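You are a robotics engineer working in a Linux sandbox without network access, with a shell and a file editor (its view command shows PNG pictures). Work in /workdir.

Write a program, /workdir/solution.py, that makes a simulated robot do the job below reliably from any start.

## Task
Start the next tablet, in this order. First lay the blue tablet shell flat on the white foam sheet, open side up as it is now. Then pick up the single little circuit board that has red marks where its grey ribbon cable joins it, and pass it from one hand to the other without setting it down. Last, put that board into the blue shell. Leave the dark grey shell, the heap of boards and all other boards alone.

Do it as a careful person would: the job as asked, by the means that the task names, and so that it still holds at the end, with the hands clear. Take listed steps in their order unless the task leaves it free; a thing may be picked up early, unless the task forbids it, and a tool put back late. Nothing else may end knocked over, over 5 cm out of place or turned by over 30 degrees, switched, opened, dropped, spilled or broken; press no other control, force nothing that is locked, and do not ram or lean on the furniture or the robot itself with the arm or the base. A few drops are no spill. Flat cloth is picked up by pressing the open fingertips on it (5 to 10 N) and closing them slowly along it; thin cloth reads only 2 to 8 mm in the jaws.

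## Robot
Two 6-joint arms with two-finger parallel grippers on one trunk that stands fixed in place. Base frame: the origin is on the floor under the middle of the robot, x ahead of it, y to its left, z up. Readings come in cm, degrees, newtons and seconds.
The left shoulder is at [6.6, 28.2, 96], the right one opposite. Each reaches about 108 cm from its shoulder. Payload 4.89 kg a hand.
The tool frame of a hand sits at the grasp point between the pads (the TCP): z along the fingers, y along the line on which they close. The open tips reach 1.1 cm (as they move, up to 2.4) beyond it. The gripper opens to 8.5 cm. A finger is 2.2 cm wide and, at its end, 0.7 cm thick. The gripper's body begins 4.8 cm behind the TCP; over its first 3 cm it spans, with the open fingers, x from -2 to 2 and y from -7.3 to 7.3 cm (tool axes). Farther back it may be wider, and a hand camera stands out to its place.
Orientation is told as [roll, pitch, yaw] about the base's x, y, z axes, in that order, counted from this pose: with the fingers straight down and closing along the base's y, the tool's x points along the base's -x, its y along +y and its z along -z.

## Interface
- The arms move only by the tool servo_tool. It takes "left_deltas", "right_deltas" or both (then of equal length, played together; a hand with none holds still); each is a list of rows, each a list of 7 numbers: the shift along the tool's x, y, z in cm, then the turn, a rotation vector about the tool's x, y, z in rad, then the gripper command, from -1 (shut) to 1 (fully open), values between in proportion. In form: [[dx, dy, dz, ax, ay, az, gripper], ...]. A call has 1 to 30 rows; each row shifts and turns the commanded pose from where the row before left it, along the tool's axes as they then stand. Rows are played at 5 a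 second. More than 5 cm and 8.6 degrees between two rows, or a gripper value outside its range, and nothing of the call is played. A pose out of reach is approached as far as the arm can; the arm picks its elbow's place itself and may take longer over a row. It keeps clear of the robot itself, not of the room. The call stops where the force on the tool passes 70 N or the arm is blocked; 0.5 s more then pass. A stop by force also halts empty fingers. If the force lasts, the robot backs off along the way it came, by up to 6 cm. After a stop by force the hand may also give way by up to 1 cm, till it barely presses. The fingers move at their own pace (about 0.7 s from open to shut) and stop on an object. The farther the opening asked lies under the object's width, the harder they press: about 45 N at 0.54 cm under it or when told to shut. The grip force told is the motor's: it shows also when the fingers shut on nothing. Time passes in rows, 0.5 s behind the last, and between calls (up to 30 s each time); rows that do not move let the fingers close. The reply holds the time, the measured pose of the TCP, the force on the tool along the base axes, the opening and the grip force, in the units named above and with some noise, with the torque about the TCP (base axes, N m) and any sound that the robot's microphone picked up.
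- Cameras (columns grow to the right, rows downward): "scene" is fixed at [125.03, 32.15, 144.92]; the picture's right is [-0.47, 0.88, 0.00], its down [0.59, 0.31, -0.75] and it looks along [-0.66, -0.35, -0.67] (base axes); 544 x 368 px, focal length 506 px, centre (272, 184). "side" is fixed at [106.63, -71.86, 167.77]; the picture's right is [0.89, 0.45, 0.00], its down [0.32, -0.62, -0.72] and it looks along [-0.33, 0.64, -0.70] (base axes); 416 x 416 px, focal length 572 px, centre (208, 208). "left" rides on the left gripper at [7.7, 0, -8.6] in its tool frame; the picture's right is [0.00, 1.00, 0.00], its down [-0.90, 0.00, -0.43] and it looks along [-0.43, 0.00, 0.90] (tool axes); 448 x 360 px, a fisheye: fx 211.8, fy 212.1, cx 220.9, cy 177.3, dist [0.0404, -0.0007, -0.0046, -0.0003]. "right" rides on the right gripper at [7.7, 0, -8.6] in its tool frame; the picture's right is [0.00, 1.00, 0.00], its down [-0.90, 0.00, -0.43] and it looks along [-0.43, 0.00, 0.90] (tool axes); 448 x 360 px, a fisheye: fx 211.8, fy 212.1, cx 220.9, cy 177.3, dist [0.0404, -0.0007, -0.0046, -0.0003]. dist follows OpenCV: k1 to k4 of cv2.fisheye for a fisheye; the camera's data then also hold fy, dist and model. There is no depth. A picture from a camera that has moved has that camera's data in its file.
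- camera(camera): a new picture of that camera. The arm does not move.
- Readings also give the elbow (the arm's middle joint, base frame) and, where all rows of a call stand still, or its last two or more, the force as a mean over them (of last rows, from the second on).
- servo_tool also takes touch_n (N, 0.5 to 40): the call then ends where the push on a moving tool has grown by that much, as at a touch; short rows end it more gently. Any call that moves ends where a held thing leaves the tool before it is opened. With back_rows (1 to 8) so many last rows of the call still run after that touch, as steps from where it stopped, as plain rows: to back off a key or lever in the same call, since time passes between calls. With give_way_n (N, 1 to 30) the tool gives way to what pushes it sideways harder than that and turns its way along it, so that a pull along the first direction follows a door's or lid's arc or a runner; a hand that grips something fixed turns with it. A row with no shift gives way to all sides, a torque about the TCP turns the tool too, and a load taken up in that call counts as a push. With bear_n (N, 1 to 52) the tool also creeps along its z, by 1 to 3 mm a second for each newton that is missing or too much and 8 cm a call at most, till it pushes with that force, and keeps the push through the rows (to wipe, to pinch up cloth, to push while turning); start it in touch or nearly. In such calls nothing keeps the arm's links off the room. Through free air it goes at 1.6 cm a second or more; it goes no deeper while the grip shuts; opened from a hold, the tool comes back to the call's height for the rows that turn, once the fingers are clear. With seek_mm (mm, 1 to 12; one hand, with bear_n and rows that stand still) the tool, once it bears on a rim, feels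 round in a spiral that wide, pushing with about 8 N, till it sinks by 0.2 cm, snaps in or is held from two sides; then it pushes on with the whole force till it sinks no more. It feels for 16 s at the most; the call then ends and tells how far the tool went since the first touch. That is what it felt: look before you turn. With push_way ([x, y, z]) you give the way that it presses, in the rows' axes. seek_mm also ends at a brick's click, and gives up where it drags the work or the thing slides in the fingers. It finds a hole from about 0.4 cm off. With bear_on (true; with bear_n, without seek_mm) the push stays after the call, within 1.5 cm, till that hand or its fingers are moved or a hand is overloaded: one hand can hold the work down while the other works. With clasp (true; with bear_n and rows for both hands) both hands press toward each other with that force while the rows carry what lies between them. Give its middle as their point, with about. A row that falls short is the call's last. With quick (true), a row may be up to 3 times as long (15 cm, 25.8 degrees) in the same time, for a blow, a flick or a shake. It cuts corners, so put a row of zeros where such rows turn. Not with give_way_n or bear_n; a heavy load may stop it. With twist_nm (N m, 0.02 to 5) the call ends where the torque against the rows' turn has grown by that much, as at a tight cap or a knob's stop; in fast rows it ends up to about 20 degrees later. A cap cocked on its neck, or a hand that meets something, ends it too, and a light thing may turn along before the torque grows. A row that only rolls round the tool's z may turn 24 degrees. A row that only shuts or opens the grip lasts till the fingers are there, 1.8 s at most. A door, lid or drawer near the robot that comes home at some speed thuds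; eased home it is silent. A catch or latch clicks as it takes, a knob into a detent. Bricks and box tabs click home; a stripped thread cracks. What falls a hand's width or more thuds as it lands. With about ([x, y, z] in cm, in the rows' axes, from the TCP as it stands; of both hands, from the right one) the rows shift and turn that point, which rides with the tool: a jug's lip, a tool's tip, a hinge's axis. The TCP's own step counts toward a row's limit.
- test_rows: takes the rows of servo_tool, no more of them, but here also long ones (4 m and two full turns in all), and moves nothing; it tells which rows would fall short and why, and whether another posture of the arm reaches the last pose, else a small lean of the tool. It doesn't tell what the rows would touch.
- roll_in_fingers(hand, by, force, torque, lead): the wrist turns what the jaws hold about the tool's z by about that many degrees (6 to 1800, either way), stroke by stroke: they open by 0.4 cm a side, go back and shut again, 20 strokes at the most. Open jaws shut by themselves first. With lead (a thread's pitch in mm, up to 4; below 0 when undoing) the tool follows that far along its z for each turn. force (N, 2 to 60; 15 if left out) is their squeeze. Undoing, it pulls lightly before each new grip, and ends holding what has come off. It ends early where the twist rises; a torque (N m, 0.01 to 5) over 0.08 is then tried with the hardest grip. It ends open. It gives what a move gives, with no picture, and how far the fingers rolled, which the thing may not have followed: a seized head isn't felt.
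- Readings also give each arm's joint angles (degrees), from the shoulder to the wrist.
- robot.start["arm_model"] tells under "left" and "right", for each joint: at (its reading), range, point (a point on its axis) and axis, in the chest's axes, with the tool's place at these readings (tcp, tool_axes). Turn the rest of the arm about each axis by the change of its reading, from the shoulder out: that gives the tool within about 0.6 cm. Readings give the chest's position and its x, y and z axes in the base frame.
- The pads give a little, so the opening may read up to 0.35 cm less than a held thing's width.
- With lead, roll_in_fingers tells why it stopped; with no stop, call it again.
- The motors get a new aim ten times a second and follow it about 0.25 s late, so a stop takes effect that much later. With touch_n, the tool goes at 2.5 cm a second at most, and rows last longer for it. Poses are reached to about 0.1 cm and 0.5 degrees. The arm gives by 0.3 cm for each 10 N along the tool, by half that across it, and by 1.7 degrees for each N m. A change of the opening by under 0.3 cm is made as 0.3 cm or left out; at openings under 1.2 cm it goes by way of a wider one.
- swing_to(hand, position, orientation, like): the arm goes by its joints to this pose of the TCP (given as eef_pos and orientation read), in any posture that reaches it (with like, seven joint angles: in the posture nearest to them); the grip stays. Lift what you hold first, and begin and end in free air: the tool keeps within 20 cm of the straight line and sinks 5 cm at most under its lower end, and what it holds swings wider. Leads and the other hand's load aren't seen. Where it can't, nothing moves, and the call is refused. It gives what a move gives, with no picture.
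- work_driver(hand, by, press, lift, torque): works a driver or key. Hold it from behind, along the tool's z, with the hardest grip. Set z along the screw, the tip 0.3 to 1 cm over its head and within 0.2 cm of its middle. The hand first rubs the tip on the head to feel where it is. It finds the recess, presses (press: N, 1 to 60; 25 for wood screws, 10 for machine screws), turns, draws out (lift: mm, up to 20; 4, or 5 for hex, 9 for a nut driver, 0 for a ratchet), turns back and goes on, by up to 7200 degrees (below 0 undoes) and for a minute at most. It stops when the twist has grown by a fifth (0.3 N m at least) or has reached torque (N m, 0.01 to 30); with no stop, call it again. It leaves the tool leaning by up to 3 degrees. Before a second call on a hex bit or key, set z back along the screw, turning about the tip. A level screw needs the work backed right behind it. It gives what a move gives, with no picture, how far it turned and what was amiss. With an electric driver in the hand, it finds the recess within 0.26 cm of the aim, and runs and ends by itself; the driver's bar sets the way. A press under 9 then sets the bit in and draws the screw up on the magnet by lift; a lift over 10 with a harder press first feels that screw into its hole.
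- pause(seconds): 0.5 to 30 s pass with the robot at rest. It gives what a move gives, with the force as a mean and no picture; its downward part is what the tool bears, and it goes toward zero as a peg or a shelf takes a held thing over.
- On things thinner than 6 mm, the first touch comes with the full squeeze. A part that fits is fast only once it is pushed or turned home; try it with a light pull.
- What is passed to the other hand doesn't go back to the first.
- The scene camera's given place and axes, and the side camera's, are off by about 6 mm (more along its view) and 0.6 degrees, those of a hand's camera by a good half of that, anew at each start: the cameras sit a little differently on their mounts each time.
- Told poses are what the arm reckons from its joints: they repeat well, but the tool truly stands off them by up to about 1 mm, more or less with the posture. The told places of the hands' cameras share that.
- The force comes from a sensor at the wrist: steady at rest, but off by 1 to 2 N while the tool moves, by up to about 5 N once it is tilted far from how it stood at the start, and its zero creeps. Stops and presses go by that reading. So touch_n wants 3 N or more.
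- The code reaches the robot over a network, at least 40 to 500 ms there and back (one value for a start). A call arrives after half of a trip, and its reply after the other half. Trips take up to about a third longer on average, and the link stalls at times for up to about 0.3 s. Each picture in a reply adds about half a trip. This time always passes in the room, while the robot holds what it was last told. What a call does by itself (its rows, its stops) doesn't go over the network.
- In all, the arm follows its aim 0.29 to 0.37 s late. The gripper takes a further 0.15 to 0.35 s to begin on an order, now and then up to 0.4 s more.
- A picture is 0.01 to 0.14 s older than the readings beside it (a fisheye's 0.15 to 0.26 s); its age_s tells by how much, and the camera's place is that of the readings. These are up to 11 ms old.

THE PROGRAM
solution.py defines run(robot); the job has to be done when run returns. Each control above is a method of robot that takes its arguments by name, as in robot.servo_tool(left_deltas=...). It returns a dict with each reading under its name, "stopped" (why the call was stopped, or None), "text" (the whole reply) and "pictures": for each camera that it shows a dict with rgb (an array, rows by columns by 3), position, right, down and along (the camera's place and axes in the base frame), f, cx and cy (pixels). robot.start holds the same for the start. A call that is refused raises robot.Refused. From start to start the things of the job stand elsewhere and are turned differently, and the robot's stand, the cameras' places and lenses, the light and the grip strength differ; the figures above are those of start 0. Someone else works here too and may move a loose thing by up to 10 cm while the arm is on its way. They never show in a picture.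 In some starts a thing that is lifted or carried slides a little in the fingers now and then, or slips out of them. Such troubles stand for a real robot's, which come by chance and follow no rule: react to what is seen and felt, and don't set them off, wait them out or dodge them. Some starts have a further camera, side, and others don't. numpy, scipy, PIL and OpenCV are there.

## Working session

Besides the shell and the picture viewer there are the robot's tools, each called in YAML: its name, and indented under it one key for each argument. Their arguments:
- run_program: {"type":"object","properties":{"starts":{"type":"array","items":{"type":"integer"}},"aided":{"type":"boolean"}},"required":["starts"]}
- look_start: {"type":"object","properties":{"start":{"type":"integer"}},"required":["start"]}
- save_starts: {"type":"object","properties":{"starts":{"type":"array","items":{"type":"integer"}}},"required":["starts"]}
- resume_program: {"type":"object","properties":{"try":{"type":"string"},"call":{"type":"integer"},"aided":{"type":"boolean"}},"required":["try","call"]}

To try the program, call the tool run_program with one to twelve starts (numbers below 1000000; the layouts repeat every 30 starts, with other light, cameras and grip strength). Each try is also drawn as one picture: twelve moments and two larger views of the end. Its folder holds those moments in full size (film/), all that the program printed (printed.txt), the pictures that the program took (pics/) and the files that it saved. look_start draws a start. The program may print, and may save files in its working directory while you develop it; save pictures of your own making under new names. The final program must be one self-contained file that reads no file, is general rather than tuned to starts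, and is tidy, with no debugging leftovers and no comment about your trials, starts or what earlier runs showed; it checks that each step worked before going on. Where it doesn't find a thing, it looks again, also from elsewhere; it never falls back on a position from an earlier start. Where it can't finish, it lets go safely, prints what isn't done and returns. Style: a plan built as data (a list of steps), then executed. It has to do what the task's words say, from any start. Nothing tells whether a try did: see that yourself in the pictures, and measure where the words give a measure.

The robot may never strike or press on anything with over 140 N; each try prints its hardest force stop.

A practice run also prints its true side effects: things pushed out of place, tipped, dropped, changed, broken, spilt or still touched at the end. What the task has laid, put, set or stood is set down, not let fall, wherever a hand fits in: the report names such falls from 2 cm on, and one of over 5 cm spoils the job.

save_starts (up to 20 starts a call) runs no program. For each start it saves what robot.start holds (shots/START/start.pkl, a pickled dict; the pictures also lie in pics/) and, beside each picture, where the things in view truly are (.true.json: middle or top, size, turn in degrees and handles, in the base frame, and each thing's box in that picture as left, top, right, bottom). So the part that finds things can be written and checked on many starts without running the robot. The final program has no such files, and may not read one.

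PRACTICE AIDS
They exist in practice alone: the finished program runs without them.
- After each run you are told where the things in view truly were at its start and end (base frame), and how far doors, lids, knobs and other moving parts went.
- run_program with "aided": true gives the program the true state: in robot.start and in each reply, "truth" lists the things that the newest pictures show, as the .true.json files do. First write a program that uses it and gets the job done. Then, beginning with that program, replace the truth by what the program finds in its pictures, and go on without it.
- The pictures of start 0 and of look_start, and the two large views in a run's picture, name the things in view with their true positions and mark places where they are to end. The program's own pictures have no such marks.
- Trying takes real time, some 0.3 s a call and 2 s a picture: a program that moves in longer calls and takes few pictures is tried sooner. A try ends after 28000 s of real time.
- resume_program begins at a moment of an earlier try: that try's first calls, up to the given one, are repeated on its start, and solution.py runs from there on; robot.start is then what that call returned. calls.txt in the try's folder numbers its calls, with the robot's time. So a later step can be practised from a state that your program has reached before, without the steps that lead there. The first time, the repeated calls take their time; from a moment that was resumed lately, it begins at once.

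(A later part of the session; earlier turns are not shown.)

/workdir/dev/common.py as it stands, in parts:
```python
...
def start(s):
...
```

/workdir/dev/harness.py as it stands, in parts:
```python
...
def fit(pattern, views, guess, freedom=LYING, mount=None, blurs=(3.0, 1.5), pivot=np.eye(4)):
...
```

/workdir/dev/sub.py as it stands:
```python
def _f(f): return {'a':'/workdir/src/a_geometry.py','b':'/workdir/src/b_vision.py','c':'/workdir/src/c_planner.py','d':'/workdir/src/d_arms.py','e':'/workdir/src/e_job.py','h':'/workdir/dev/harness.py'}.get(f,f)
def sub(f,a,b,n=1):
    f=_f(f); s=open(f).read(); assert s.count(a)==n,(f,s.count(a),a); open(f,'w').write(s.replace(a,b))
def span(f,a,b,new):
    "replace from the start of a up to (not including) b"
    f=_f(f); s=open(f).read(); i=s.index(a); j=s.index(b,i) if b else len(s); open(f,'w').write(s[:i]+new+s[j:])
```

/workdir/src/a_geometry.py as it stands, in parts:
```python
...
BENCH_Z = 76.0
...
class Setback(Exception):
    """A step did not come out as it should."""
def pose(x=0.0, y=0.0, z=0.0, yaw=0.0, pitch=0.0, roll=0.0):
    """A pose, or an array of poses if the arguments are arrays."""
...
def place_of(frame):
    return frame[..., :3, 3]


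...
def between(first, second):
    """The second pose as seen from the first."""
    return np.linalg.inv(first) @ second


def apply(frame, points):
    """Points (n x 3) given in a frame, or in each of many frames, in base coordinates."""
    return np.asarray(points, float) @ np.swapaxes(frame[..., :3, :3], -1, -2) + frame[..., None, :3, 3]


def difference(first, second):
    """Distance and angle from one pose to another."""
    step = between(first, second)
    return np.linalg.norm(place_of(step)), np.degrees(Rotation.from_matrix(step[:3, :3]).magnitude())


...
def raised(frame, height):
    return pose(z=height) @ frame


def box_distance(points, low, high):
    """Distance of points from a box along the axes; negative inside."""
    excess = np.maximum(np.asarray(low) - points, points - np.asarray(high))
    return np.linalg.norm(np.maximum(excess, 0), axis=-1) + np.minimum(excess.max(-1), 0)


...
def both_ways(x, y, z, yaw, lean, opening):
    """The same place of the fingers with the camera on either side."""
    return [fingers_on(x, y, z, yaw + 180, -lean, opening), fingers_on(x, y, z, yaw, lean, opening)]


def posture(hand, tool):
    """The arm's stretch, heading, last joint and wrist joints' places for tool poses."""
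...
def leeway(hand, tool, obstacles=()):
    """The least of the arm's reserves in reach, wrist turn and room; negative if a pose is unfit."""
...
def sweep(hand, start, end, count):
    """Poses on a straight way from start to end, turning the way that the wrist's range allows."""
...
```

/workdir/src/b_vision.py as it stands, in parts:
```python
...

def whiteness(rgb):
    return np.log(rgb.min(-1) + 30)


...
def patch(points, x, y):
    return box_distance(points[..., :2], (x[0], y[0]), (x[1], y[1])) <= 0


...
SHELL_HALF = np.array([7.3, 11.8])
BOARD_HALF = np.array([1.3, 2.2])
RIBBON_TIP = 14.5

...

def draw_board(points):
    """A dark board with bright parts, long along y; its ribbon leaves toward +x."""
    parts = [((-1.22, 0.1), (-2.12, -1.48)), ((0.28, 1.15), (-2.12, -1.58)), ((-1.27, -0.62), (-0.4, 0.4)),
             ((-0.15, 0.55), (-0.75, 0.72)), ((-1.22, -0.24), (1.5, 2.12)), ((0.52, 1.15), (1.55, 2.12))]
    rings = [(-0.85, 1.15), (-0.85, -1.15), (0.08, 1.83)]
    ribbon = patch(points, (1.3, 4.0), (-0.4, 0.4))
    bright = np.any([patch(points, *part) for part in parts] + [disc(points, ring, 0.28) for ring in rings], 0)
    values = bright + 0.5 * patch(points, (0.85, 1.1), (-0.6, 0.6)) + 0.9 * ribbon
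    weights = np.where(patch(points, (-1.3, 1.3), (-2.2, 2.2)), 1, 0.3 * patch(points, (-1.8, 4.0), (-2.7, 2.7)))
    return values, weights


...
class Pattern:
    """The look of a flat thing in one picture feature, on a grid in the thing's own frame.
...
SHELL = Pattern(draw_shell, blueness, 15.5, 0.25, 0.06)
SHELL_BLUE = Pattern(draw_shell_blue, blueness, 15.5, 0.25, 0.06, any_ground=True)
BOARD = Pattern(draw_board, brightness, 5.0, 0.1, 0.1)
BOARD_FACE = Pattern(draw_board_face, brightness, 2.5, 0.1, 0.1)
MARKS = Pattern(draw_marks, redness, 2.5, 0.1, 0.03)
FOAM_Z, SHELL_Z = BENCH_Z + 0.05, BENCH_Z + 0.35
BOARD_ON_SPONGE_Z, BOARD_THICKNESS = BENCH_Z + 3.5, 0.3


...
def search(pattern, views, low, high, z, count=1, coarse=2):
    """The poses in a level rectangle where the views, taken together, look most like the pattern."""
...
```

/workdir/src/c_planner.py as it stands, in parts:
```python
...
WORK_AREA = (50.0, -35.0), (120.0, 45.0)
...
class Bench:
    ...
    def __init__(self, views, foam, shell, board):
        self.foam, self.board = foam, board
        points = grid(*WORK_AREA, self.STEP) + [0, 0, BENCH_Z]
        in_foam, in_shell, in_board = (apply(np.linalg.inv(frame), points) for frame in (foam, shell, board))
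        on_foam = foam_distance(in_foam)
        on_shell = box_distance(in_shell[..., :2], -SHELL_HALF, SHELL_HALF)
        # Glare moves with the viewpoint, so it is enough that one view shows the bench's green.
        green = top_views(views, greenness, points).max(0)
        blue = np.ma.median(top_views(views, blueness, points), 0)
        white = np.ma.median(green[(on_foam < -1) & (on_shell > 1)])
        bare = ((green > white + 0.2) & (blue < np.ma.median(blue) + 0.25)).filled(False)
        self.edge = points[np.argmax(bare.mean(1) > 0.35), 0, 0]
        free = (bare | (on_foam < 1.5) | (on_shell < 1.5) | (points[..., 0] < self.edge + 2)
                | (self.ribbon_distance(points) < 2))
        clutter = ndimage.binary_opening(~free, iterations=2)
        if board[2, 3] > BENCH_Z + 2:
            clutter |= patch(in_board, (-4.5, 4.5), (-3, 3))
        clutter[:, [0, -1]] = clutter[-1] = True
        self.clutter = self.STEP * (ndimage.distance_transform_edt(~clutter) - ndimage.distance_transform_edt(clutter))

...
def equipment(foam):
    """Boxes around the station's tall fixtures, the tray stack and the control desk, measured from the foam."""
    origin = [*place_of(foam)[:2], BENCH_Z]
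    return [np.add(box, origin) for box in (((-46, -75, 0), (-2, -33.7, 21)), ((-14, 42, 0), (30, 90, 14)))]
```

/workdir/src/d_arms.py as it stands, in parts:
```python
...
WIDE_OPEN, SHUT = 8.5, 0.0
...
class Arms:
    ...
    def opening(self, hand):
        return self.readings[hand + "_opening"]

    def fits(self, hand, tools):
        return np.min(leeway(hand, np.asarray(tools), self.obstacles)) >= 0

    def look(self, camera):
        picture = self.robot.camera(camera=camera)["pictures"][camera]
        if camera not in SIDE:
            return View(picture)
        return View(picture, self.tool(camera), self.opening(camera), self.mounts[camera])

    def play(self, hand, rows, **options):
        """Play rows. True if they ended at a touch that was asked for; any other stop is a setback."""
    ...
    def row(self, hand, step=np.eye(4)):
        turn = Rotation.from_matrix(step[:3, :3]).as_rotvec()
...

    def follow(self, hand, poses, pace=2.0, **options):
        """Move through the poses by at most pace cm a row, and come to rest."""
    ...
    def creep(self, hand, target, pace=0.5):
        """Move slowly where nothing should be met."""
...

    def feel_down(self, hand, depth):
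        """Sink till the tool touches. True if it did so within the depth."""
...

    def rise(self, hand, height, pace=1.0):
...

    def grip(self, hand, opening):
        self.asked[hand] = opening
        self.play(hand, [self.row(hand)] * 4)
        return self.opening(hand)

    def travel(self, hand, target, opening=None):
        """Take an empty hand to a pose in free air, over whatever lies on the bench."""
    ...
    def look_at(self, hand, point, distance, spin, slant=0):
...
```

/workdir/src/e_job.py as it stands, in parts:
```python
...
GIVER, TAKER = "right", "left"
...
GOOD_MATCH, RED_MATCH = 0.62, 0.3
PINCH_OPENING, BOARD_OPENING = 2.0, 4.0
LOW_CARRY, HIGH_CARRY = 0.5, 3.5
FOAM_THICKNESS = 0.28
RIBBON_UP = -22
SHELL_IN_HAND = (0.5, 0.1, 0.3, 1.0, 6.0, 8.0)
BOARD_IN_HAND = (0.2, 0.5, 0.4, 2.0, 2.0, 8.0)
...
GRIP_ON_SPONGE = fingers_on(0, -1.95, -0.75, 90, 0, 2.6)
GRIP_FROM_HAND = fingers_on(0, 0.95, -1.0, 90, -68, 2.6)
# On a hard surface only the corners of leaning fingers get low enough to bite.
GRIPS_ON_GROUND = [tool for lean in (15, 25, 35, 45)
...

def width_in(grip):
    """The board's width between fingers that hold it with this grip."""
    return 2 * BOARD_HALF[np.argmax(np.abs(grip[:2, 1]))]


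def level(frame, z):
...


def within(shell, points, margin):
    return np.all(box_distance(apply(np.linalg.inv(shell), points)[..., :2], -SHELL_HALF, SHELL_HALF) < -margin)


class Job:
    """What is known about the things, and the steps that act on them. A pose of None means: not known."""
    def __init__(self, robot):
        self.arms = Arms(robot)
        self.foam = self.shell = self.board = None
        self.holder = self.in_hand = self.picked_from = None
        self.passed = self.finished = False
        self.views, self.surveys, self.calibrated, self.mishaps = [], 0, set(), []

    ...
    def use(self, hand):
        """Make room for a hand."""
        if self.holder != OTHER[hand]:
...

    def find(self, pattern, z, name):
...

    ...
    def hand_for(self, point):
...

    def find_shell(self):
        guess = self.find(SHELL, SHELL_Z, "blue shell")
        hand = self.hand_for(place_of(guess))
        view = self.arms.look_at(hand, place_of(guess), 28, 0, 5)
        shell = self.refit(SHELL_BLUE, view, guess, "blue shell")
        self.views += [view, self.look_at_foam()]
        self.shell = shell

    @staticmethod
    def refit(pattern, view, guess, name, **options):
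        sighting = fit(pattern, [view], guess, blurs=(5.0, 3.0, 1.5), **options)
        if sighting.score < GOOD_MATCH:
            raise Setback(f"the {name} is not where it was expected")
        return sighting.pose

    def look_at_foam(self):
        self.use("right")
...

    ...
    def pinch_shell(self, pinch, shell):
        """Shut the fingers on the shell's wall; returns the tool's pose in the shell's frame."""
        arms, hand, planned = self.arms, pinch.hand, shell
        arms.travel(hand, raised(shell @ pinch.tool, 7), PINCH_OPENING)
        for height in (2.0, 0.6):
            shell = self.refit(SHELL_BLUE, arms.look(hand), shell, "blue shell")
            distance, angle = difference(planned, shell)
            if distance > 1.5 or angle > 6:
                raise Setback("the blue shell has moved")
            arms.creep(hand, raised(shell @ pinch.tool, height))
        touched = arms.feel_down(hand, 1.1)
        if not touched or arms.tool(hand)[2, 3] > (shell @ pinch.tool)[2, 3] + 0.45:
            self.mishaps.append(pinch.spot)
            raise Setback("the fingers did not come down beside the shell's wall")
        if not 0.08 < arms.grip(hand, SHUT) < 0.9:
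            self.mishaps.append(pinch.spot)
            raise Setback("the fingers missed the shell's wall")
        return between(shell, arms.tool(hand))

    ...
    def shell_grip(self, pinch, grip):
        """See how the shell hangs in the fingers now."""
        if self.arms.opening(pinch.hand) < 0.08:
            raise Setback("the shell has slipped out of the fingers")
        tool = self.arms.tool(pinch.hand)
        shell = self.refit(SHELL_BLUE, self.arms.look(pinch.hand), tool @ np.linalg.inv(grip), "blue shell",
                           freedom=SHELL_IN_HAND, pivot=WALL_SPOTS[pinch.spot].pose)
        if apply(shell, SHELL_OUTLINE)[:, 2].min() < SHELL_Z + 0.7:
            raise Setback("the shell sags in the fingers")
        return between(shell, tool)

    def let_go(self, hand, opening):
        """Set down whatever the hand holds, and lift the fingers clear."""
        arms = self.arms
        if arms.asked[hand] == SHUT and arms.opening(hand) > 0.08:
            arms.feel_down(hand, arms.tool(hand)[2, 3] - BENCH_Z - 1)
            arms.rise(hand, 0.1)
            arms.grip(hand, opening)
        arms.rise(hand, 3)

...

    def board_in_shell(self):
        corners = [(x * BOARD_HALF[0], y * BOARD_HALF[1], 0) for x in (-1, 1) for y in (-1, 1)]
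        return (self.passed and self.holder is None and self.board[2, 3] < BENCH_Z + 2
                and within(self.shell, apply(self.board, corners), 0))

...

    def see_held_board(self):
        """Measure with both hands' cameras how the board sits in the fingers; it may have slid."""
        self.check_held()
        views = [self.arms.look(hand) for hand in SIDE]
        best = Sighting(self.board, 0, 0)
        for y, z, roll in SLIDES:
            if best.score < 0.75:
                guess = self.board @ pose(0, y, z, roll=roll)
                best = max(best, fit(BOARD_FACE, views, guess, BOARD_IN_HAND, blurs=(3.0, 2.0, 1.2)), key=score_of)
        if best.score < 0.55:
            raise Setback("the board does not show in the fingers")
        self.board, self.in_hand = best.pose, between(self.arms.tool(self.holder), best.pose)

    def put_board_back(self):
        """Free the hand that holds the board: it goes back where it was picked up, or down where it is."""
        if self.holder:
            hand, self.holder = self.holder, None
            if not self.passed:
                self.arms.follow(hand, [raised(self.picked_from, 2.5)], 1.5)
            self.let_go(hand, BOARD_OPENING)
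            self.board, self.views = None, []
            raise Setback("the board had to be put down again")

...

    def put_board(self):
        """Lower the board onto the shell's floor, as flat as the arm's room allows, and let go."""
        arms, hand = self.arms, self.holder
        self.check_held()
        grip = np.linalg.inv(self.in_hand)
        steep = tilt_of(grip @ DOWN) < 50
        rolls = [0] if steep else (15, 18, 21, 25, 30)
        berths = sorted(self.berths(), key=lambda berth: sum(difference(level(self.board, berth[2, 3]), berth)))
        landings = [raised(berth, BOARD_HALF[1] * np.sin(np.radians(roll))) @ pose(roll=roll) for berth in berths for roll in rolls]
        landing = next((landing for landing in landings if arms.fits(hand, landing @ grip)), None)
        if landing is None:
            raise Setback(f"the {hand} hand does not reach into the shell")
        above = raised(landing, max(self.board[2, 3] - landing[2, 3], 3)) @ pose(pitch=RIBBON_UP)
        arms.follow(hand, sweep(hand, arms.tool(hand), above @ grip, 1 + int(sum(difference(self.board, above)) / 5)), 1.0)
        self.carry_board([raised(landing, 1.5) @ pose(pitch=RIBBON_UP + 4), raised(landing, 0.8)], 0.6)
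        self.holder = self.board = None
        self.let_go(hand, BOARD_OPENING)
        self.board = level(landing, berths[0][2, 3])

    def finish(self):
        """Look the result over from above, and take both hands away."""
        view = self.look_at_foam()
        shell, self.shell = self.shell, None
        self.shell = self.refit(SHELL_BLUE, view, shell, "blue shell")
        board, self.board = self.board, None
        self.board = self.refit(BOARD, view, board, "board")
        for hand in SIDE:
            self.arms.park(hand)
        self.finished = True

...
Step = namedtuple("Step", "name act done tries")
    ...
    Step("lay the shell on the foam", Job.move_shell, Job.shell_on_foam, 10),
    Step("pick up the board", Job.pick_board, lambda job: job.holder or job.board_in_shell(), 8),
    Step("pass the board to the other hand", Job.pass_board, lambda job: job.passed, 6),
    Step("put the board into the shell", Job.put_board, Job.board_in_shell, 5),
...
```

resume_program:
  try: "013_start16"
  call: 50
  aided: true

```text
start 16: the program ran to its end; ended at 583 s after 233 calls; force stops 0; side effects: none; picture: runs/015_start16/film.png
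truly, at the start (base frame, cm): tablet shell middle [63.4, 17.5, 76.4], turned 88.0 degrees; foam sheet middle [92.1, -3.3, 76.0], its own corners [[76.8, 6.4, 76.1], [78.9, -12.3, 76.1], [107.4, -13.0, 75.8], [105.3, 5.8, 75.8]], 100% lying open; returned board middle [67.0, -6.0, 79.4], turned 90.0 degrees; earth cord middle [65.8, -14.7, 76.2]; sponge middle [67.0, -6.0, 77.6]; ribbon cable middle [67.0, -1.4, 79.2], turned to 2.0 degrees (shut 0.0, open 120.0); screw shaker middle [64.0, 38.5, 77.5], turned -70.0 degrees; steel bracket middle [69.9, -42.4, 96.6], turned -115.0 degrees; strap snap middle [75.2, -13.2, 77.0], turned 134.0 degrees; ribbon cable middle [67.0, 5.1, 78.5], turned to 8.3 degrees (shut 0.0, open 120.0); wrist strap middle [77.8, -15.9, 77.1], its own corners [[75.4, -13.7, 76.1], [75.7, -13.4, 76.1], [75.7, -13.4, 78.2], [75.5, -13.7, 78.2]], 17% lying open; tweezer leg middle [66.5, -47.4, 96.9], turned to -0.0 degrees (shut 0.0, open 3.0); ribbon cable middle [75.4, -28.8, 77.5], turned to -8.6 degrees (shut 0.0, open 120.0); ribbon cable middle [72.4, -32.6, 76.7], turned to -0.7 degrees (shut 0.0, open 120.0); ribbon cable middle [73.6, -30.8, 76.1], turned to -0.9 degrees (shut 0.0, open 120.0); tweezers middle [66.8, -47.4, 96.9], turned -56.0 degrees
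truly, at the end (base frame, cm): tablet shell middle [96.1, -3.2, 76.5], turned 67.0 degrees; foam sheet middle [92.3, -3.2, 76.0], its own corners [[77.2, 6.7, 76.1], [78.9, -12.1, 76.1], [107.4, -13.1, 75.8], [105.7, 5.6, 75.8]], 100% lying open; returned board middle [88.0, -3.1, 76.7], turned -7.0 degrees; ribbon cable middle [92.6, -3.6, 76.4], turned to -3.3 degrees (shut 0.0, open 120.0); ribbon cable middle [99.1, -4.4, 76.2], turned to -1.0 degrees (shut 0.0, open 120.0); wrist strap middle [77.8, -15.9, 77.1], its own corners [[75.4, -13.7, 76.1], [75.7, -13.4, 76.1], [75.7, -13.4, 78.2], [75.5, -13.7, 78.2]], 17% lying open; strap snap middle [75.2, -13.2, 77.0], turned 134.0 degrees; charging board middle [86.9, -23.3, 76.1], turned -128.0 degrees; charging board middle [82.8, -24.3, 76.2], turned -145.0 degrees; charging board middle [87.3, -25.6, 77.3], turned -142.0 degrees; charging board middle [85.7, -25.4, 76.5], turned -138.0 degrees; sponge middle [65.6, -5.8, 77.6]; charging board middle [82.8, -25.8, 76.9], turned -141.0 degrees; charging board middle [81.8, -26.2, 77.7], turned -137.0 degrees; charging board middle [89.9, -26.4, 76.3], turned -144.0 degrees; charging board middle [85.1, -26.7, 77.1], turned -148.0 degrees
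truly, parts that move: ribbon cable turns from 0 (shut) to 120 (open) degrees: 2 at the start, 2 to 2 on the way, 2 at the end; ribbon cable turns from 0 (shut) to 120 (open) degrees: 8.3 at the start, 8.3 to 8.3 on the way, 8.3 at the end; tweezer leg turns from 0 (shut) to 3 (open) degrees: -0 at the start, -0 to -0 on the way, -0 at the end; ribbon cable turns from 0 (shut) to 120 (open) degrees: -8.6 at the start, -8.6 to -8.6 on the way, -8.6 at the end; ribbon cable turns from 0 (shut) to 120 (open) degrees: -0.7 at the start, -0.7 to -0.7 on the way, -0.7 at the end; ribbon cable turns from 0 (shut) to 120 (open) degrees: -0.9 at the start, -0.9 to -0.9 on the way, -0.9 at the end; ribbon cable turns from 0 (shut) to 120 (open) degrees: -0.4 at the start, -0.4 to -0.4 on the way, -0.4 at the end; ribbon cable turns from 0 (shut) to 120 (open) degrees: -2.8 at the start, -2.8 to -2.8 on the way, -2.8 at the end
```

```bash
cd /workdir && dev/lg 015_start16 | grep -E "RES|Error|line"
```

```text
 150.6 RES 17 6 0.25 ok z0 78.57 z1 78.72 F 7.1 o 4.41 -> 4.41 19.8 22 [ 0.39 0.06 -0.04]
 177.1 RES 17 0 0.25 ok z0 78.59 z1 78.74 F 5.8 o 4.41 -> 4.41 17.7 22 [ 0.18 0.15 -0.13]
 202.9 RES 17 6 0.7 ok z0 78.57 z1 78.75 F 6.7 o 4.41 -> 4.41 37.6 22 [ 0.26 0.26 -0.08]
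 229.7 RES 17 0 0.7 ok z0 78.55 z1 78.75 F 5.8 o 4.41 -> 4.41 37.7 22 [ 0.3 0.11 -0.11]
 256.3 RES 9 6 0.25 ok z0 78.59 z1 78.74 F 6.2 o 4.41 -> 4.41 19.8 22 [ 0.25 0.13 -0.11]
 283.0 RES 9 0 0.25 ok z0 78.60 z1 78.77 F 5.9 o 4.41 -> 4.41 17.1 22 [ 0.25 0.04 -0.2 ]
 309.6 RES 9 6 0.7 ok z0 78.58 z1 78.78 F 8.4 o 4.41 -> 4.41 36.1 22 [ 0.34 0.16 -0.16]
 335.9 RES 9 0 0.7 ok z0 78.57 z1 78.76 F 5.3 o 4.41 -> 4.41 36.5 22 [ 0.24 0.18 -0.12]
 363.3 RES 1 6 0.25 ok z0 78.51 z1 78.73 F 6.1 o 4.41 -> 4.41 18.2 22 [ 0.24 0.18 -0.17]
 389.5 RES 1 0 0.25 ok z0 78.51 z1 78.72 F 4.7 o 4.41 -> 4.41 19.1 22 [ 0.18 0.12 -0.08]
 421.0 RES 1 6 0.7 ok z0 78.52 z1 78.72 F 6.1 o 4.41 -> 4.41 36.6 22 [ 0.17 0.12 -0.14]
 448.0 RES 1 0 0.7 ok z0 78.51 z1 78.70 F 4.5 o 4.41 -> 4.41 35.9 22 [ 0.26 0.17 -0.19]
 470.9 RES 11 6 0.25 FAIL z0 78.82 z1 78.92 F 6.9 o 2.57 STOP3 held thing l
 482.8 RES 11 0 0.25 FAIL z0 78.83 z1 78.92 F 3.2 o 2.61 STOP3 held thing l
 500.2 RES 11 6 0.7 ok z0 78.83 z1 78.90 F 6.7 o 2.57 -> 2.46 22.2 23 [ 0.07 0.21 -0.31]
 519.1 RES 11 0 0.7 FAIL z0 78.98 z1 78.90 F 6.7 o 2.57 STOP8 held thing l
 531.5 RES 3 6 0.25 FAIL z0 78.76 z1 78.89 F 6.5 o 2.54 STOP3 held thing l
 549.6 RES 3 0 0.25 ok z0 78.97 z1 78.91 F 0.9 o 2.54 -> 2.54 16.4 17 [0.15 0.05 0.02]
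 570.9 RES 3 6 0.7 FAIL z0 78.99 z1 79.13 F 6.4 o 1.76 STOP4 held thing l
 581.7 RES 3 0 0.7 FAIL z0 78.96 z1 79.13 F 6.4 o 1.76 STOP8 held thing l
```

```bash
cd /workdir; dev/lg 015_start16 400 | grep -E "shell\(|RES" | sed -E 's/^ ?([0-9.]+) (#[0-9]+) right ([0-9]+) ?(t4|\{[^}]*\})?.* o ([0-9.]+).*shell\(\[([^]]*)\] ([-0-9.]+).*/\2 \4 o\5 [\6] \7;/; s/.*RES ([0-9]+ [0-9]+ [0-9.]+ [A-Za-z]+).*/== \1\\n/' | tr -d '\n' | sed 's/\\n/\n/g' | cut -c1-330
```

```text
 0.0 start shell([92.1 -2.8 76.5] 91.0 0 [76.2 76.9]) foam([92.1 -3.3 76.0]) board([67.0 -6.0 79.4] 90.0 0 [79.2 79.5]) strap([77.8 -15.9 77.1]) sponge([67.0 -6.0 77.6])#9 t4 o2.5 [92.2 -2.8 76.5] 91.0;#16 {'bear_n': 6} o4.41 [92.4 -2.7 76.5] 91.0;== 17 6 0.25 ok
#29  o4.41 [92.6 -2.3 76.5] 91.0;#30  o4.41 [92.6 -2.4 76.5] 91.0;== 17 0 0.25 ok
#35 t4 o4.41 [92.5 -2.3 76.5] 91.0;#41 t4 o5.42 [92.6 -2.3 76.5] 91.0;#42 {'bear_n': 6} o4.41 [92.8 -2.2 76.5] 91.0;#43  o4.41 [92.8 -2.2 76.5] 91.0;== 17 6 0.7 ok
#55  o4.41 [93.0 -1.9 76.5] 91.0;== 17 0 0.7 ok
#68 {'bear_n': 6} o4.41 [93.1 -2.0 76.5] 91.0;== 9 6 0.25 ok
#74 t4 o4.41 [93.2 -2.0 76.5] 91.0;#75  o5.81 [93.1 -2.0 76.5] 91.0;#80 t4 o5.38 [93.2 -2.0 76.5] 90.0;#81  o4.41 [93.3 -1.9 76.5] 91.0;== 9 0 0.25 ok
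#88  o5.81 [93.3 -2.0 76.5] 91.0;#94 {'bear_n': 6} o4.41 [93.5 -1.8 76.5] 91.0;#95  o4.41 [93.5 -1.8 76.5] 90.0;== 9 6 0.7 ok
#100 t4 o4.41 [93.5 -1.8 76.6] 90.0;#101  o5.85 [93.5 -1.8 76.5] 90.0;#107  o4.41 [93.6 -1.3 76.5] 90.0;#108  o4.41 [93.6 -1.3 76.5] 90.0;== 9 0 0.7 ok
#113 t4 o4.41 [93.6 -1.3 76.5] 90.0;#120 {'bear_n': 6} o4.41 [93.7 -1.2 76.5] 90.0;#121  o4.41 [93.8 -1.2 76.5] 90.0;== 1 6 0.25 ok
#126 t4 o4.41 [93.8 -1.2 76.5] 90.0;#133  o4.41 [93.9 -0.7 76.6] 89.0;#134  o4.41 [93.9 -0.7 76.5] 89.0;== 1 0 0.25 ok
#139 t4 o4.41 [93.9 -0.7 76.5] 89.0;#140  o5.81 [93.9 -0.7 76.5] 89.0;#145 t4 o5.38 [93.9 -0.7 76.5] 89.0;#146 {'bear_n': 6} o4.41 [94.1 -0.8 76.5] 89.0;#147  o4.41 [94.1 -0.7 76.5] 89.0;== 1 6 0.7 ok
#152 t4 o4.41 [94.1 -0.8 76.5] 89.0;#153  o5.85 [94.1 -0.8 76.5] 89.0;#158 t4 o5.42 [94.1 -0.7 76.5] 89.0;#159  o4.41 [94.2 -0.7 76.5] 89.0;#160  o4.41 [94.2 -0.7 76.5] 89.0;== 1 0 0.7 ok
#165 t4 o4.41 [94.2 -0.8 76.5] 89.0;#166  o5.85 [94.2 -0.8 76.5] 89.0;#171 t4 o3.63 [94.2 -0.8 76.5] 89.0;#172 {'bear_n': 6} o2.57 [94.4 -0.7 76.5] 89.0;#173  o2.38 [94.4 -1.2 76.5] 85.0;== 11 6 0.25 FAIL
#178 t4 o3.59 [94.3 -1.2 76.5] 85.0;#179  o2.61 [94.6 -1.3 76.5] 84.0;#180  o2.38 [94.6 -2.8 76.5] 72.0;== 11 0 0.25 FAIL
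#185 t4 o3.55 [94.6 -2.8 76.5] 72.0;#187  o2.46 [94.6 -3.1 76.5] 70.0;== 11 6 0.7 ok
#192 t4 o2.46 [94.6 -3.1 76.5] 70.0;#193  o4.02 [94.4 -3.1 76.5] 69.0;#194  o4.02 [94.4 -3.1 76.5] 69.0;#198 t4 o3.59 [94.4 -3.1 76.5] 69.0;#199  o1.95 [95.2 -3.0 76.5] 69.0;== 11 0 0.7 FAIL
#200  o1.95 [95.2 -3.0 76.5] 69.0;#204 t4 o3.67 [95.2 -3.0 76.5] 69.0;#205 {'bear_n': 6} o2.54 [95.7 -3.0 76.5] 69.0;#206  o2.3 [95.5 -3.0 76.5] 69.0;== 3 6 0.25 FAIL
#211 t4 o3.63 [95.5 -3.0 76.6] 69.0;#212  o2.54 [95.8 -3.2 76.5] 68.0;#213  o2.54 [95.8 -3.2 76.5] 68.0;== 3 0 0.25 ok
#218 t4 o2.54 [95.8 -3.2 76.5] 68.0;#219  o4.06 [95.2 -3.2 76.5] 67.0;#220  o4.06 [95.2 -3.2 76.5] 67.0;#224 t4 o3.67 [95.2 -3.2 76.6] 68.0;#225 {'bear_n': 6} o1.76 [96.0 -3.1 76.5] 68.0;#226  o1.95 [96.0 -3.2 76.5] 68.0;== 3 6 0.7 FAIL
#231 t4 o3.63 [96.0 -3.2 76.5] 68.0;#232  o1.95 [96.1 -3.2 76.5] 67.0;== 3 0 0.7 FAIL
#233  o1.95 [96.1 -3.2 76.5] 67.0;
```

```bash
cd /workdir && cat > dev/e.py <<'EOF'
exec(open('/workdir/dev/sub.py').read())
sub('b','''def whiteness(rgb):''','''def yellowness(rgb):
    return np.clip(np.log((rgb[..., 1] + 8) / (rgb[..., 2] + 8)), 0, 0.6)


def whiteness(rgb):''')
sub('b','''def draw_board(points):''','''def draw_sponge(points):
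    """The grass-green pad under the board, long along x."""
    edge = box_distance(points[..., :2], -SPONGE_HALF, SPONGE_HALF)
    return edge < 0, edge < 2.5


def draw_board(points):''')
sub('b','''BOARD_HALF = np.array([1.3, 2.2])
''','''SPONGE_HALF = np.array([4.5, 3.0])
BOARD_HALF = np.array([1.3, 2.2])
''')
sub('b','''BOARD = Pattern(''','''SPONGE = Pattern(draw_sponge, yellowness, 8.5, 0.25, 0.08)
BOARD = Pattern(''')
sub('b','''FOAM_Z, SHELL_Z = BENCH_Z + 0.05, BENCH_Z + 0.35
BOARD_ON_SPONGE_Z, BOARD_THICKNESS = BENCH_Z + 3.5, 0.3
''','''FOAM_Z, SHELL_Z, SPONGE_Z = BENCH_Z + 0.05, BENCH_Z + 0.35, BENCH_Z + 3.2
BOARD_THICKNESS = 0.3
BOARD_ON_SPONGE_Z = SPONGE_Z + BOARD_THICKNESS
''')
sub('c','''        if board[2, 3] > BENCH_Z + 2:
            clutter |= patch(in_board, (-4.5, 4.5), (-3, 3))''','''        if board[2, 3] > BENCH_Z + 2:
            clutter |= box_distance(in_board[..., :2], -SPONGE_HALF, SPONGE_HALF) < 0''')
sub('d','''    def fits(self, hand, tools):''','''    def holds(self, hand):
        """Whether something keeps the fingers from closing as far as they were told."""
        return self.opening(hand) > self.asked[hand] + 0.13

    def fits(self, hand, tools):''')
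sub('d','''    def grip(self, hand, opening):
        self.asked[hand] = opening
        self.play(hand, [self.row(hand)] * 4)
        return self.opening(hand)
''','''    def grip(self, hand, opening, steps=1):
        rows = []
        for value in np.linspace(self.asked[hand], opening, steps + 1)[1:]:
            self.asked[hand] = value
            rows.append(self.row(hand))
        self.play(hand, rows + rows[-1:] * 3)
        return self.opening(hand)
''')
span('e','# On a hard surface only','def width_in','''# On a hard surface only the corners of leaning fingers get low enough to bite, best on the short edges.
GRIPS_ON_GROUND = [tool for y, yaw, width in ((0, 0, 4.4), (0, 180, 4.4), (-1.9, 90, 2.6), (1.9, -90, 2.6))
                   for lean in (25, 35, 15, 45) for tool in both_ways(0, y, -BOARD_THICKNESS, yaw, lean, width)]


''')
sub('e','''def within(shell, points, margin):''','''def aloft(board):
    """The board lifted for a carry, with its ribbon raised so that it snags nothing."""
    return raised(board, CARRY_Z - board[2, 3]) @ pose(pitch=RIBBON_UP)


def within(shell, points, margin):''')
sub('e','RIBBON_UP = -22\n','CARRY_Z, RIBBON_UP = BOARD_ON_SPONGE_Z + 1.7, -22\n')
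sub('e','PINCH_OPENING, BOARD_OPENING = 2.0, 4.0','PINCH_OPENING, BOARD_OPENING = 2.0, 4.0')
sub('e','''        self.holder = self.in_hand = self.picked_from = None
''','''        self.holder = self.in_hand = self.picked_from = None
        self.fetches = 0
''')
sub('e','if self.arms.opening(pinch.hand) < 0.08:','if not self.arms.holds(pinch.hand):')
sub('e','if not 0.08 < arms.grip(hand, SHUT) < 0.9:','if arms.grip(hand, SHUT) > 0.9 or not arms.holds(hand):')
sub('e','if arms.asked[hand] == SHUT and arms.opening(hand) > 0.08:','if arms.holds(hand):')
span('e','    def find_shell(self):','    @staticmethod','''    def find_closely(self, rough, exact, z, distance, name):
        guess = self.find(rough, z, name)
        view = self.arms.look_at(self.hand_for(place_of(guess)), place_of(guess), distance, 0, 5)
        self.views.append(view)
        return self.refit(exact, view, guess, name)

    def find_shell(self):
        shell = self.find_closely(SHELL, SHELL_BLUE, SHELL_Z, 28, "blue shell")
        self.views.append(self.look_at_foam())
        self.shell = shell

''')
span('e','    def board_in_shell(self):','    def see_held_board(','''    def board_on_sponge(self):
        return self.board[2, 3] > SPONGE_Z - 0.7

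    def board_in_shell(self):
        corners = [(x * BOARD_HALF[0], y * BOARD_HALF[1], 0) for x in (-1, 1) for y in (-1, 1)]
        return self.holder is None and self.board[2, 3] < BENCH_Z + 2 and within(self.shell, apply(self.board, corners), 0)

    def board_in_order(self):
        return self.holder or (self.board_in_shell() if self.passed else self.board_on_sponge() and self.sponge_grips())

    def can_handle(self, hand, board, grip):
        return self.arms.fits(hand, np.array([board, aloft(board)]) @ grip)

    def fetch_board(self):
        """Pick the board up from where it fell. It goes back on its sponge or, once passed, into the shell."""
        hand, board = TAKER if self.passed else GIVER, level(self.board, self.board[2, 3])
        if self.passed:
            landings = self.berths()
        else:
            sponge = self.find_closely(SPONGE, SPONGE, SPONGE_Z, 20, "sponge")
            landings = [pose(*place_of(sponge)[:2], BOARD_ON_SPONGE_Z, yaw) for yaw in SPONGE_YAWS]
        grips = [grip for grip in GRIPS_ON_GROUND if self.arms.fits(hand, board @ grip)
                 and any(self.can_handle(hand, landing, grip) for landing in landings)]
        grips = [grip for grip in grips if width_in(grip) == width_in(grips[0])]
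        if not grips:
            raise Setback(f"the {hand} hand cannot get at the board")
        grip = grips[self.fetches % len(grips)]
        self.fetches += 1
        try:
            self.grasp_board(hand, grip, on_ground=True)
            self.lay_board([landing for landing in landings if self.can_handle(hand, landing, grip)])
        finally:
            self.drop_hold(hand)
            self.board = None

    def sponge_grips(self):
        board = level(self.board, BOARD_ON_SPONGE_Z)
        grips = [pose(yaw=turn) @ GRIP_ON_SPONGE for turn in (0, -13, 13)]
        return [grip for grip in grips if self.arms.fits(GIVER, board @ grip)]

    def pick_board(self):
        self.board = level(self.board, BOARD_ON_SPONGE_Z)
        self.grasp_board(GIVER, self.sponge_grips()[0], on_ground=False)

    def grasp_board(self, hand, grip, on_ground):
        arms, seen, width = self.arms, self.board, width_in(grip)
        board, self.board, self.views = level(seen, seen[2, 3]), None, []
        self.use(hand)
        arms.travel(hand, raised(board @ grip, 6), width + 3.4)
        try:
            for height in (2.0, 0.9):
                seen = self.refit(BOARD, arms.look(hand), seen, "board")
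                board = level(seen, board[2, 3])
                arms.asked[hand] = width + 1.3
                arms.creep(hand, raised(board @ grip, height))
            if on_ground:
                arms.feel_down(hand, 2.0)
                arms.rise(hand, 0.08)
                arms.grip(hand, width - 0.6, steps=6)
            else:
                arms.follow(hand, [board @ grip], 0.3)
                arms.grip(hand, SHUT)
            self.picked_from = arms.tool(hand)
            self.holder, self.in_hand = hand, between(self.picked_from, board)
            spin = posture(hand, self.picked_from).spin
            unwound = board @ pose(yaw=-10 * np.sign(spin) * (abs(spin) > 150))
            self.carry_board([raised(board, 1.0), raised(unwound, 1.7) @ pose(pitch=RIBBON_UP), aloft(unwound)], 0.6)
            self.check_held()
        except Setback:
            self.drop_hold(hand)
            self.board = None
            raise

    def holds_board(self, hand, grip):
        return self.arms.holds(hand) and abs(self.arms.opening(hand) - width_in(grip)) < 0.45

    def carry_board(self, poses, pace):
        self.arms.follow(self.holder, np.array(poses) @ np.linalg.inv(self.in_hand), pace)

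    def check_held(self):
        if not self.holds_board(self.holder, np.linalg.inv(self.in_hand)):
            raise Setback("the board is not in the fingers")
        self.board = self.arms.tool(self.holder) @ self.in_hand

    def drop_hold(self, hand):
        self.holder = None
        self.let_go(hand, self.arms.opening(hand) + 1.4)

    def lay_board(self, landings):
        """Lower the board at the first of these poses that the arm's room allows, and let go."""
        arms, hand, grip = self.arms, self.holder, np.linalg.inv(self.in_hand)
        landing = next((landing for landing in landings if arms.fits(hand, landing @ grip)), None)
        if landing is None:
            raise Setback(f"the {hand} hand does not reach the board's place")
        above = raised(landing, max(self.board[2, 3] - landing[2, 3], 1.7)) @ pose(pitch=RIBBON_UP)
        arms.follow(hand, sweep(hand, arms.tool(hand), above @ grip, 1 + int(sum(difference(self.board, above)) / 5)), 1.0)
        self.carry_board([raised(landing, 1.5) @ pose(pitch=RIBBON_UP + 4), raised(landing, 0.8)], 0.6)
        self.board = None
        self.drop_hold(hand)
        return landing

''')
span('e','    def put_board(self):','    def finish(','''    def put_board(self):
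        """Lay the board on the shell's floor, as flat as the arm's room allows."""
        self.check_held()
        berths = sorted(self.berths(), key=lambda berth: sum(difference(level(self.board, berth[2, 3]), berth)))
        landings = [raised(berth, BOARD_HALF[1] * np.sin(np.radians(roll))) @ pose(roll=roll)
                    for berth in berths for roll in (15, 18, 21, 25, 30)]
        self.board = level(self.lay_board(landings), berths[0][2, 3])

''')
sub('e','''            hand, self.holder = self.holder, None
            if not self.passed:
                self.arms.follow(hand, [raised(self.picked_from, 2.5)], 1.5)
            self.let_go(hand, BOARD_OPENING)
''','''            if not self.passed:
                self.arms.follow(self.holder, [raised(self.picked_from, 2.5)], 1.5)
            self.drop_hold(self.holder)
''')
sub('e','''    Step("pick up the board", Job.pick_board, lambda job: job.holder or job.board_in_shell(), 8),
''','''    Step("fetch the board, if it has fallen", Job.fetch_board, Job.board_in_order, 10),
    Step("pick up the board", Job.pick_board, lambda job: job.holder or job.passed, 10),
''')
sub('e','SHELL_IN_HAND = ','SPONGE_YAWS = (45, 20, 70, 90, 0)\nSHELL_IN_HAND = ')
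EOF
python3 dev/e.py; cat > dev/t5.py <<'EOF'
exec(open('/workdir/dev/common.py').read())
for s in range(0,30,2):
    st,V,T=start(s); v=list(V.values()); t=T['sponge']
    o=[]
    for vs in (v,[V[c] for c in V if c!='side']):
        r=sorted([fit(SPONGE,vs,g) for g in search(SPONGE,vs,*WORK_AREA,SPONGE_Z,count=2)],key=score_of)[::-1]
        o.append('%s %.2f/%.2f'%((r[0].pose[:2,3]-t['centre'][:2]).round(1),r[0].score,r[1].score))
    print(s,*o,end=' | ' if s%6<4 else '\n')
# feasibility of fetch
import itertools
for dx,dy in itertools.product((-5,0,5),(-5,5)):
    foam=pose(97.1+dx,-8.3+dy,76); ob=equipment(foam); fits=lambda h,T:np.min(leeway(h,np.asarray(T),ob))>=0
    L=[pose(72+dx,-11+dy,79.5,y) for y in SPONGE_YAWS]
    ok=[[fits('right',np.array([l,aloft(l)])@g) for l in L] for g in GRIPS_ON_GROUND]
    line=''
    for x in (78,84,89,94):
        for yaw in (-30,0,30,60,90,120):
            b=pose(x+dx,-10+dy,76.6,yaw)
            gs=[k for k,g in enumerate(GRIPS_ON_GROUND) if fits('right',b@g) and any(ok[k])]
            line+='%3s%s'%(gs[0] if gs else '-',' ' if not gs or fits('right',aloft(b)@GRIPS_ON_GROUND[gs[0]]) else '!')
        line+='|'
    print('%2d %2d'%(dx,dy),line)
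print([(k,''.join('01'[int(x)] for x in o)) for k,o in enumerate(ok) if any(o)])
EOF
python3 dev/t5.py
```

```text
0 [22.1 55.8] 0.53/0.52 [25.2 53.7] 0.78/0.43 | 2 [23.7 54.3] 0.55/0.53 [23.9 54.2] 0.75/0.53 | 4 [40.2 41.9] 0.69/0.54 [30.8 16.4] 0.83/0.68
6 [ 27.  -11.4] 0.64/0.52 [ 26.9 -11.3] 0.63/0.52 | 8 [ 27.6 -10.9] 0.58/0.26 [ 27.5 -10.6] 0.63/0.26 | 10 [31.6 41.9] 0.67/0.63 [35.5  3.3] 0.74/0.68
12 [22.  53.7] 0.55/0.47 [ 25.3 -11.5] 0.69/0.55 | 14 [24.4 55.8] 0.76/0.72 [24.4 55.8] 0.76/0.72 | 16 [42.4 -5.1] 0.70/0.37 [31.9 41.6] 0.65/0.37
18 [24.2 55.8] 0.72/0.57 [24.2 55.8] 0.73/0.45 | 20 [41.1 36.4] 0.76/0.53 [ 26.5 -21.7] 0.74/0.40 | 22 [49.8 45.4] 0.76/0.57 [39.  -3.9] 0.77/0.42
24 [ 2.5 -2.1] 0.52/0.47 [ 26.8 -10.1] 0.84/0.52 | 26 [25.6 53. ] 0.76/0.55 [25.6 53. ] 0.76/0.59 | 28 [ 29.7 -11.5] 0.66/0.53 [ 29.7 -11.5] 0.66/0.25
-5 -5   0   0   0   0!  0!  0 |  0   0   0   0!  0!  0 |  0   0   0   0!  0!  0 |  0   0   0   0!  0!  0!|
-5  5   0   0   0   0!  0!  0 |  0   0   0   0!  0!  0 |  0   0   0   0!  0!  0 |  0   0   0   0!  0!  8!|
 0 -5   0   0   0   0!  0!  0 |  0   0   0   0!  0!  0 |  0   0   0   0!  0!  0!|  0   0!  0   0!  0!  8!|
 0  5   0   0   0   0!  0!  0 |  0   0   0   0!  0!  0 |  0   0   0   0!  0!  8!|  0   0   0   0! 24  24!|
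 5 -5   0   0   0   0!  0!  0 |  0   0   0   0!  0!  0!|  0   0!  0   0!  0!  8!|  0   0!  0   0! 24  24 |
 5  5   0   0   0   0!  0!  0 |  0   0   0   0!  0!  8!|  0   0   0   0! 24  24!| 16   2   0  30  24  24!|
[(0, '00001'), (1, '01001'), (2, '00001'), (3, '01001'), (4, '10001'), (5, '11001'), (8, '11111'), (9, '10111'), (10, '00010'), (11, '00010'), (12, '11111'), (13, '10111'), (14, '00010'), (15, '00010'), (16, '10100'), (17, '10100'), (18, '10000'), (19, '10000'), (20, '11111'), (21, '11101'), (22, '10000'), (23, '10000'), (24, '11111'), (25, '11111'), (26, '11111'), (27, '11111'), (28, '11111'), (29, '11111'), (30, '11110'), (31, '11110')]
```

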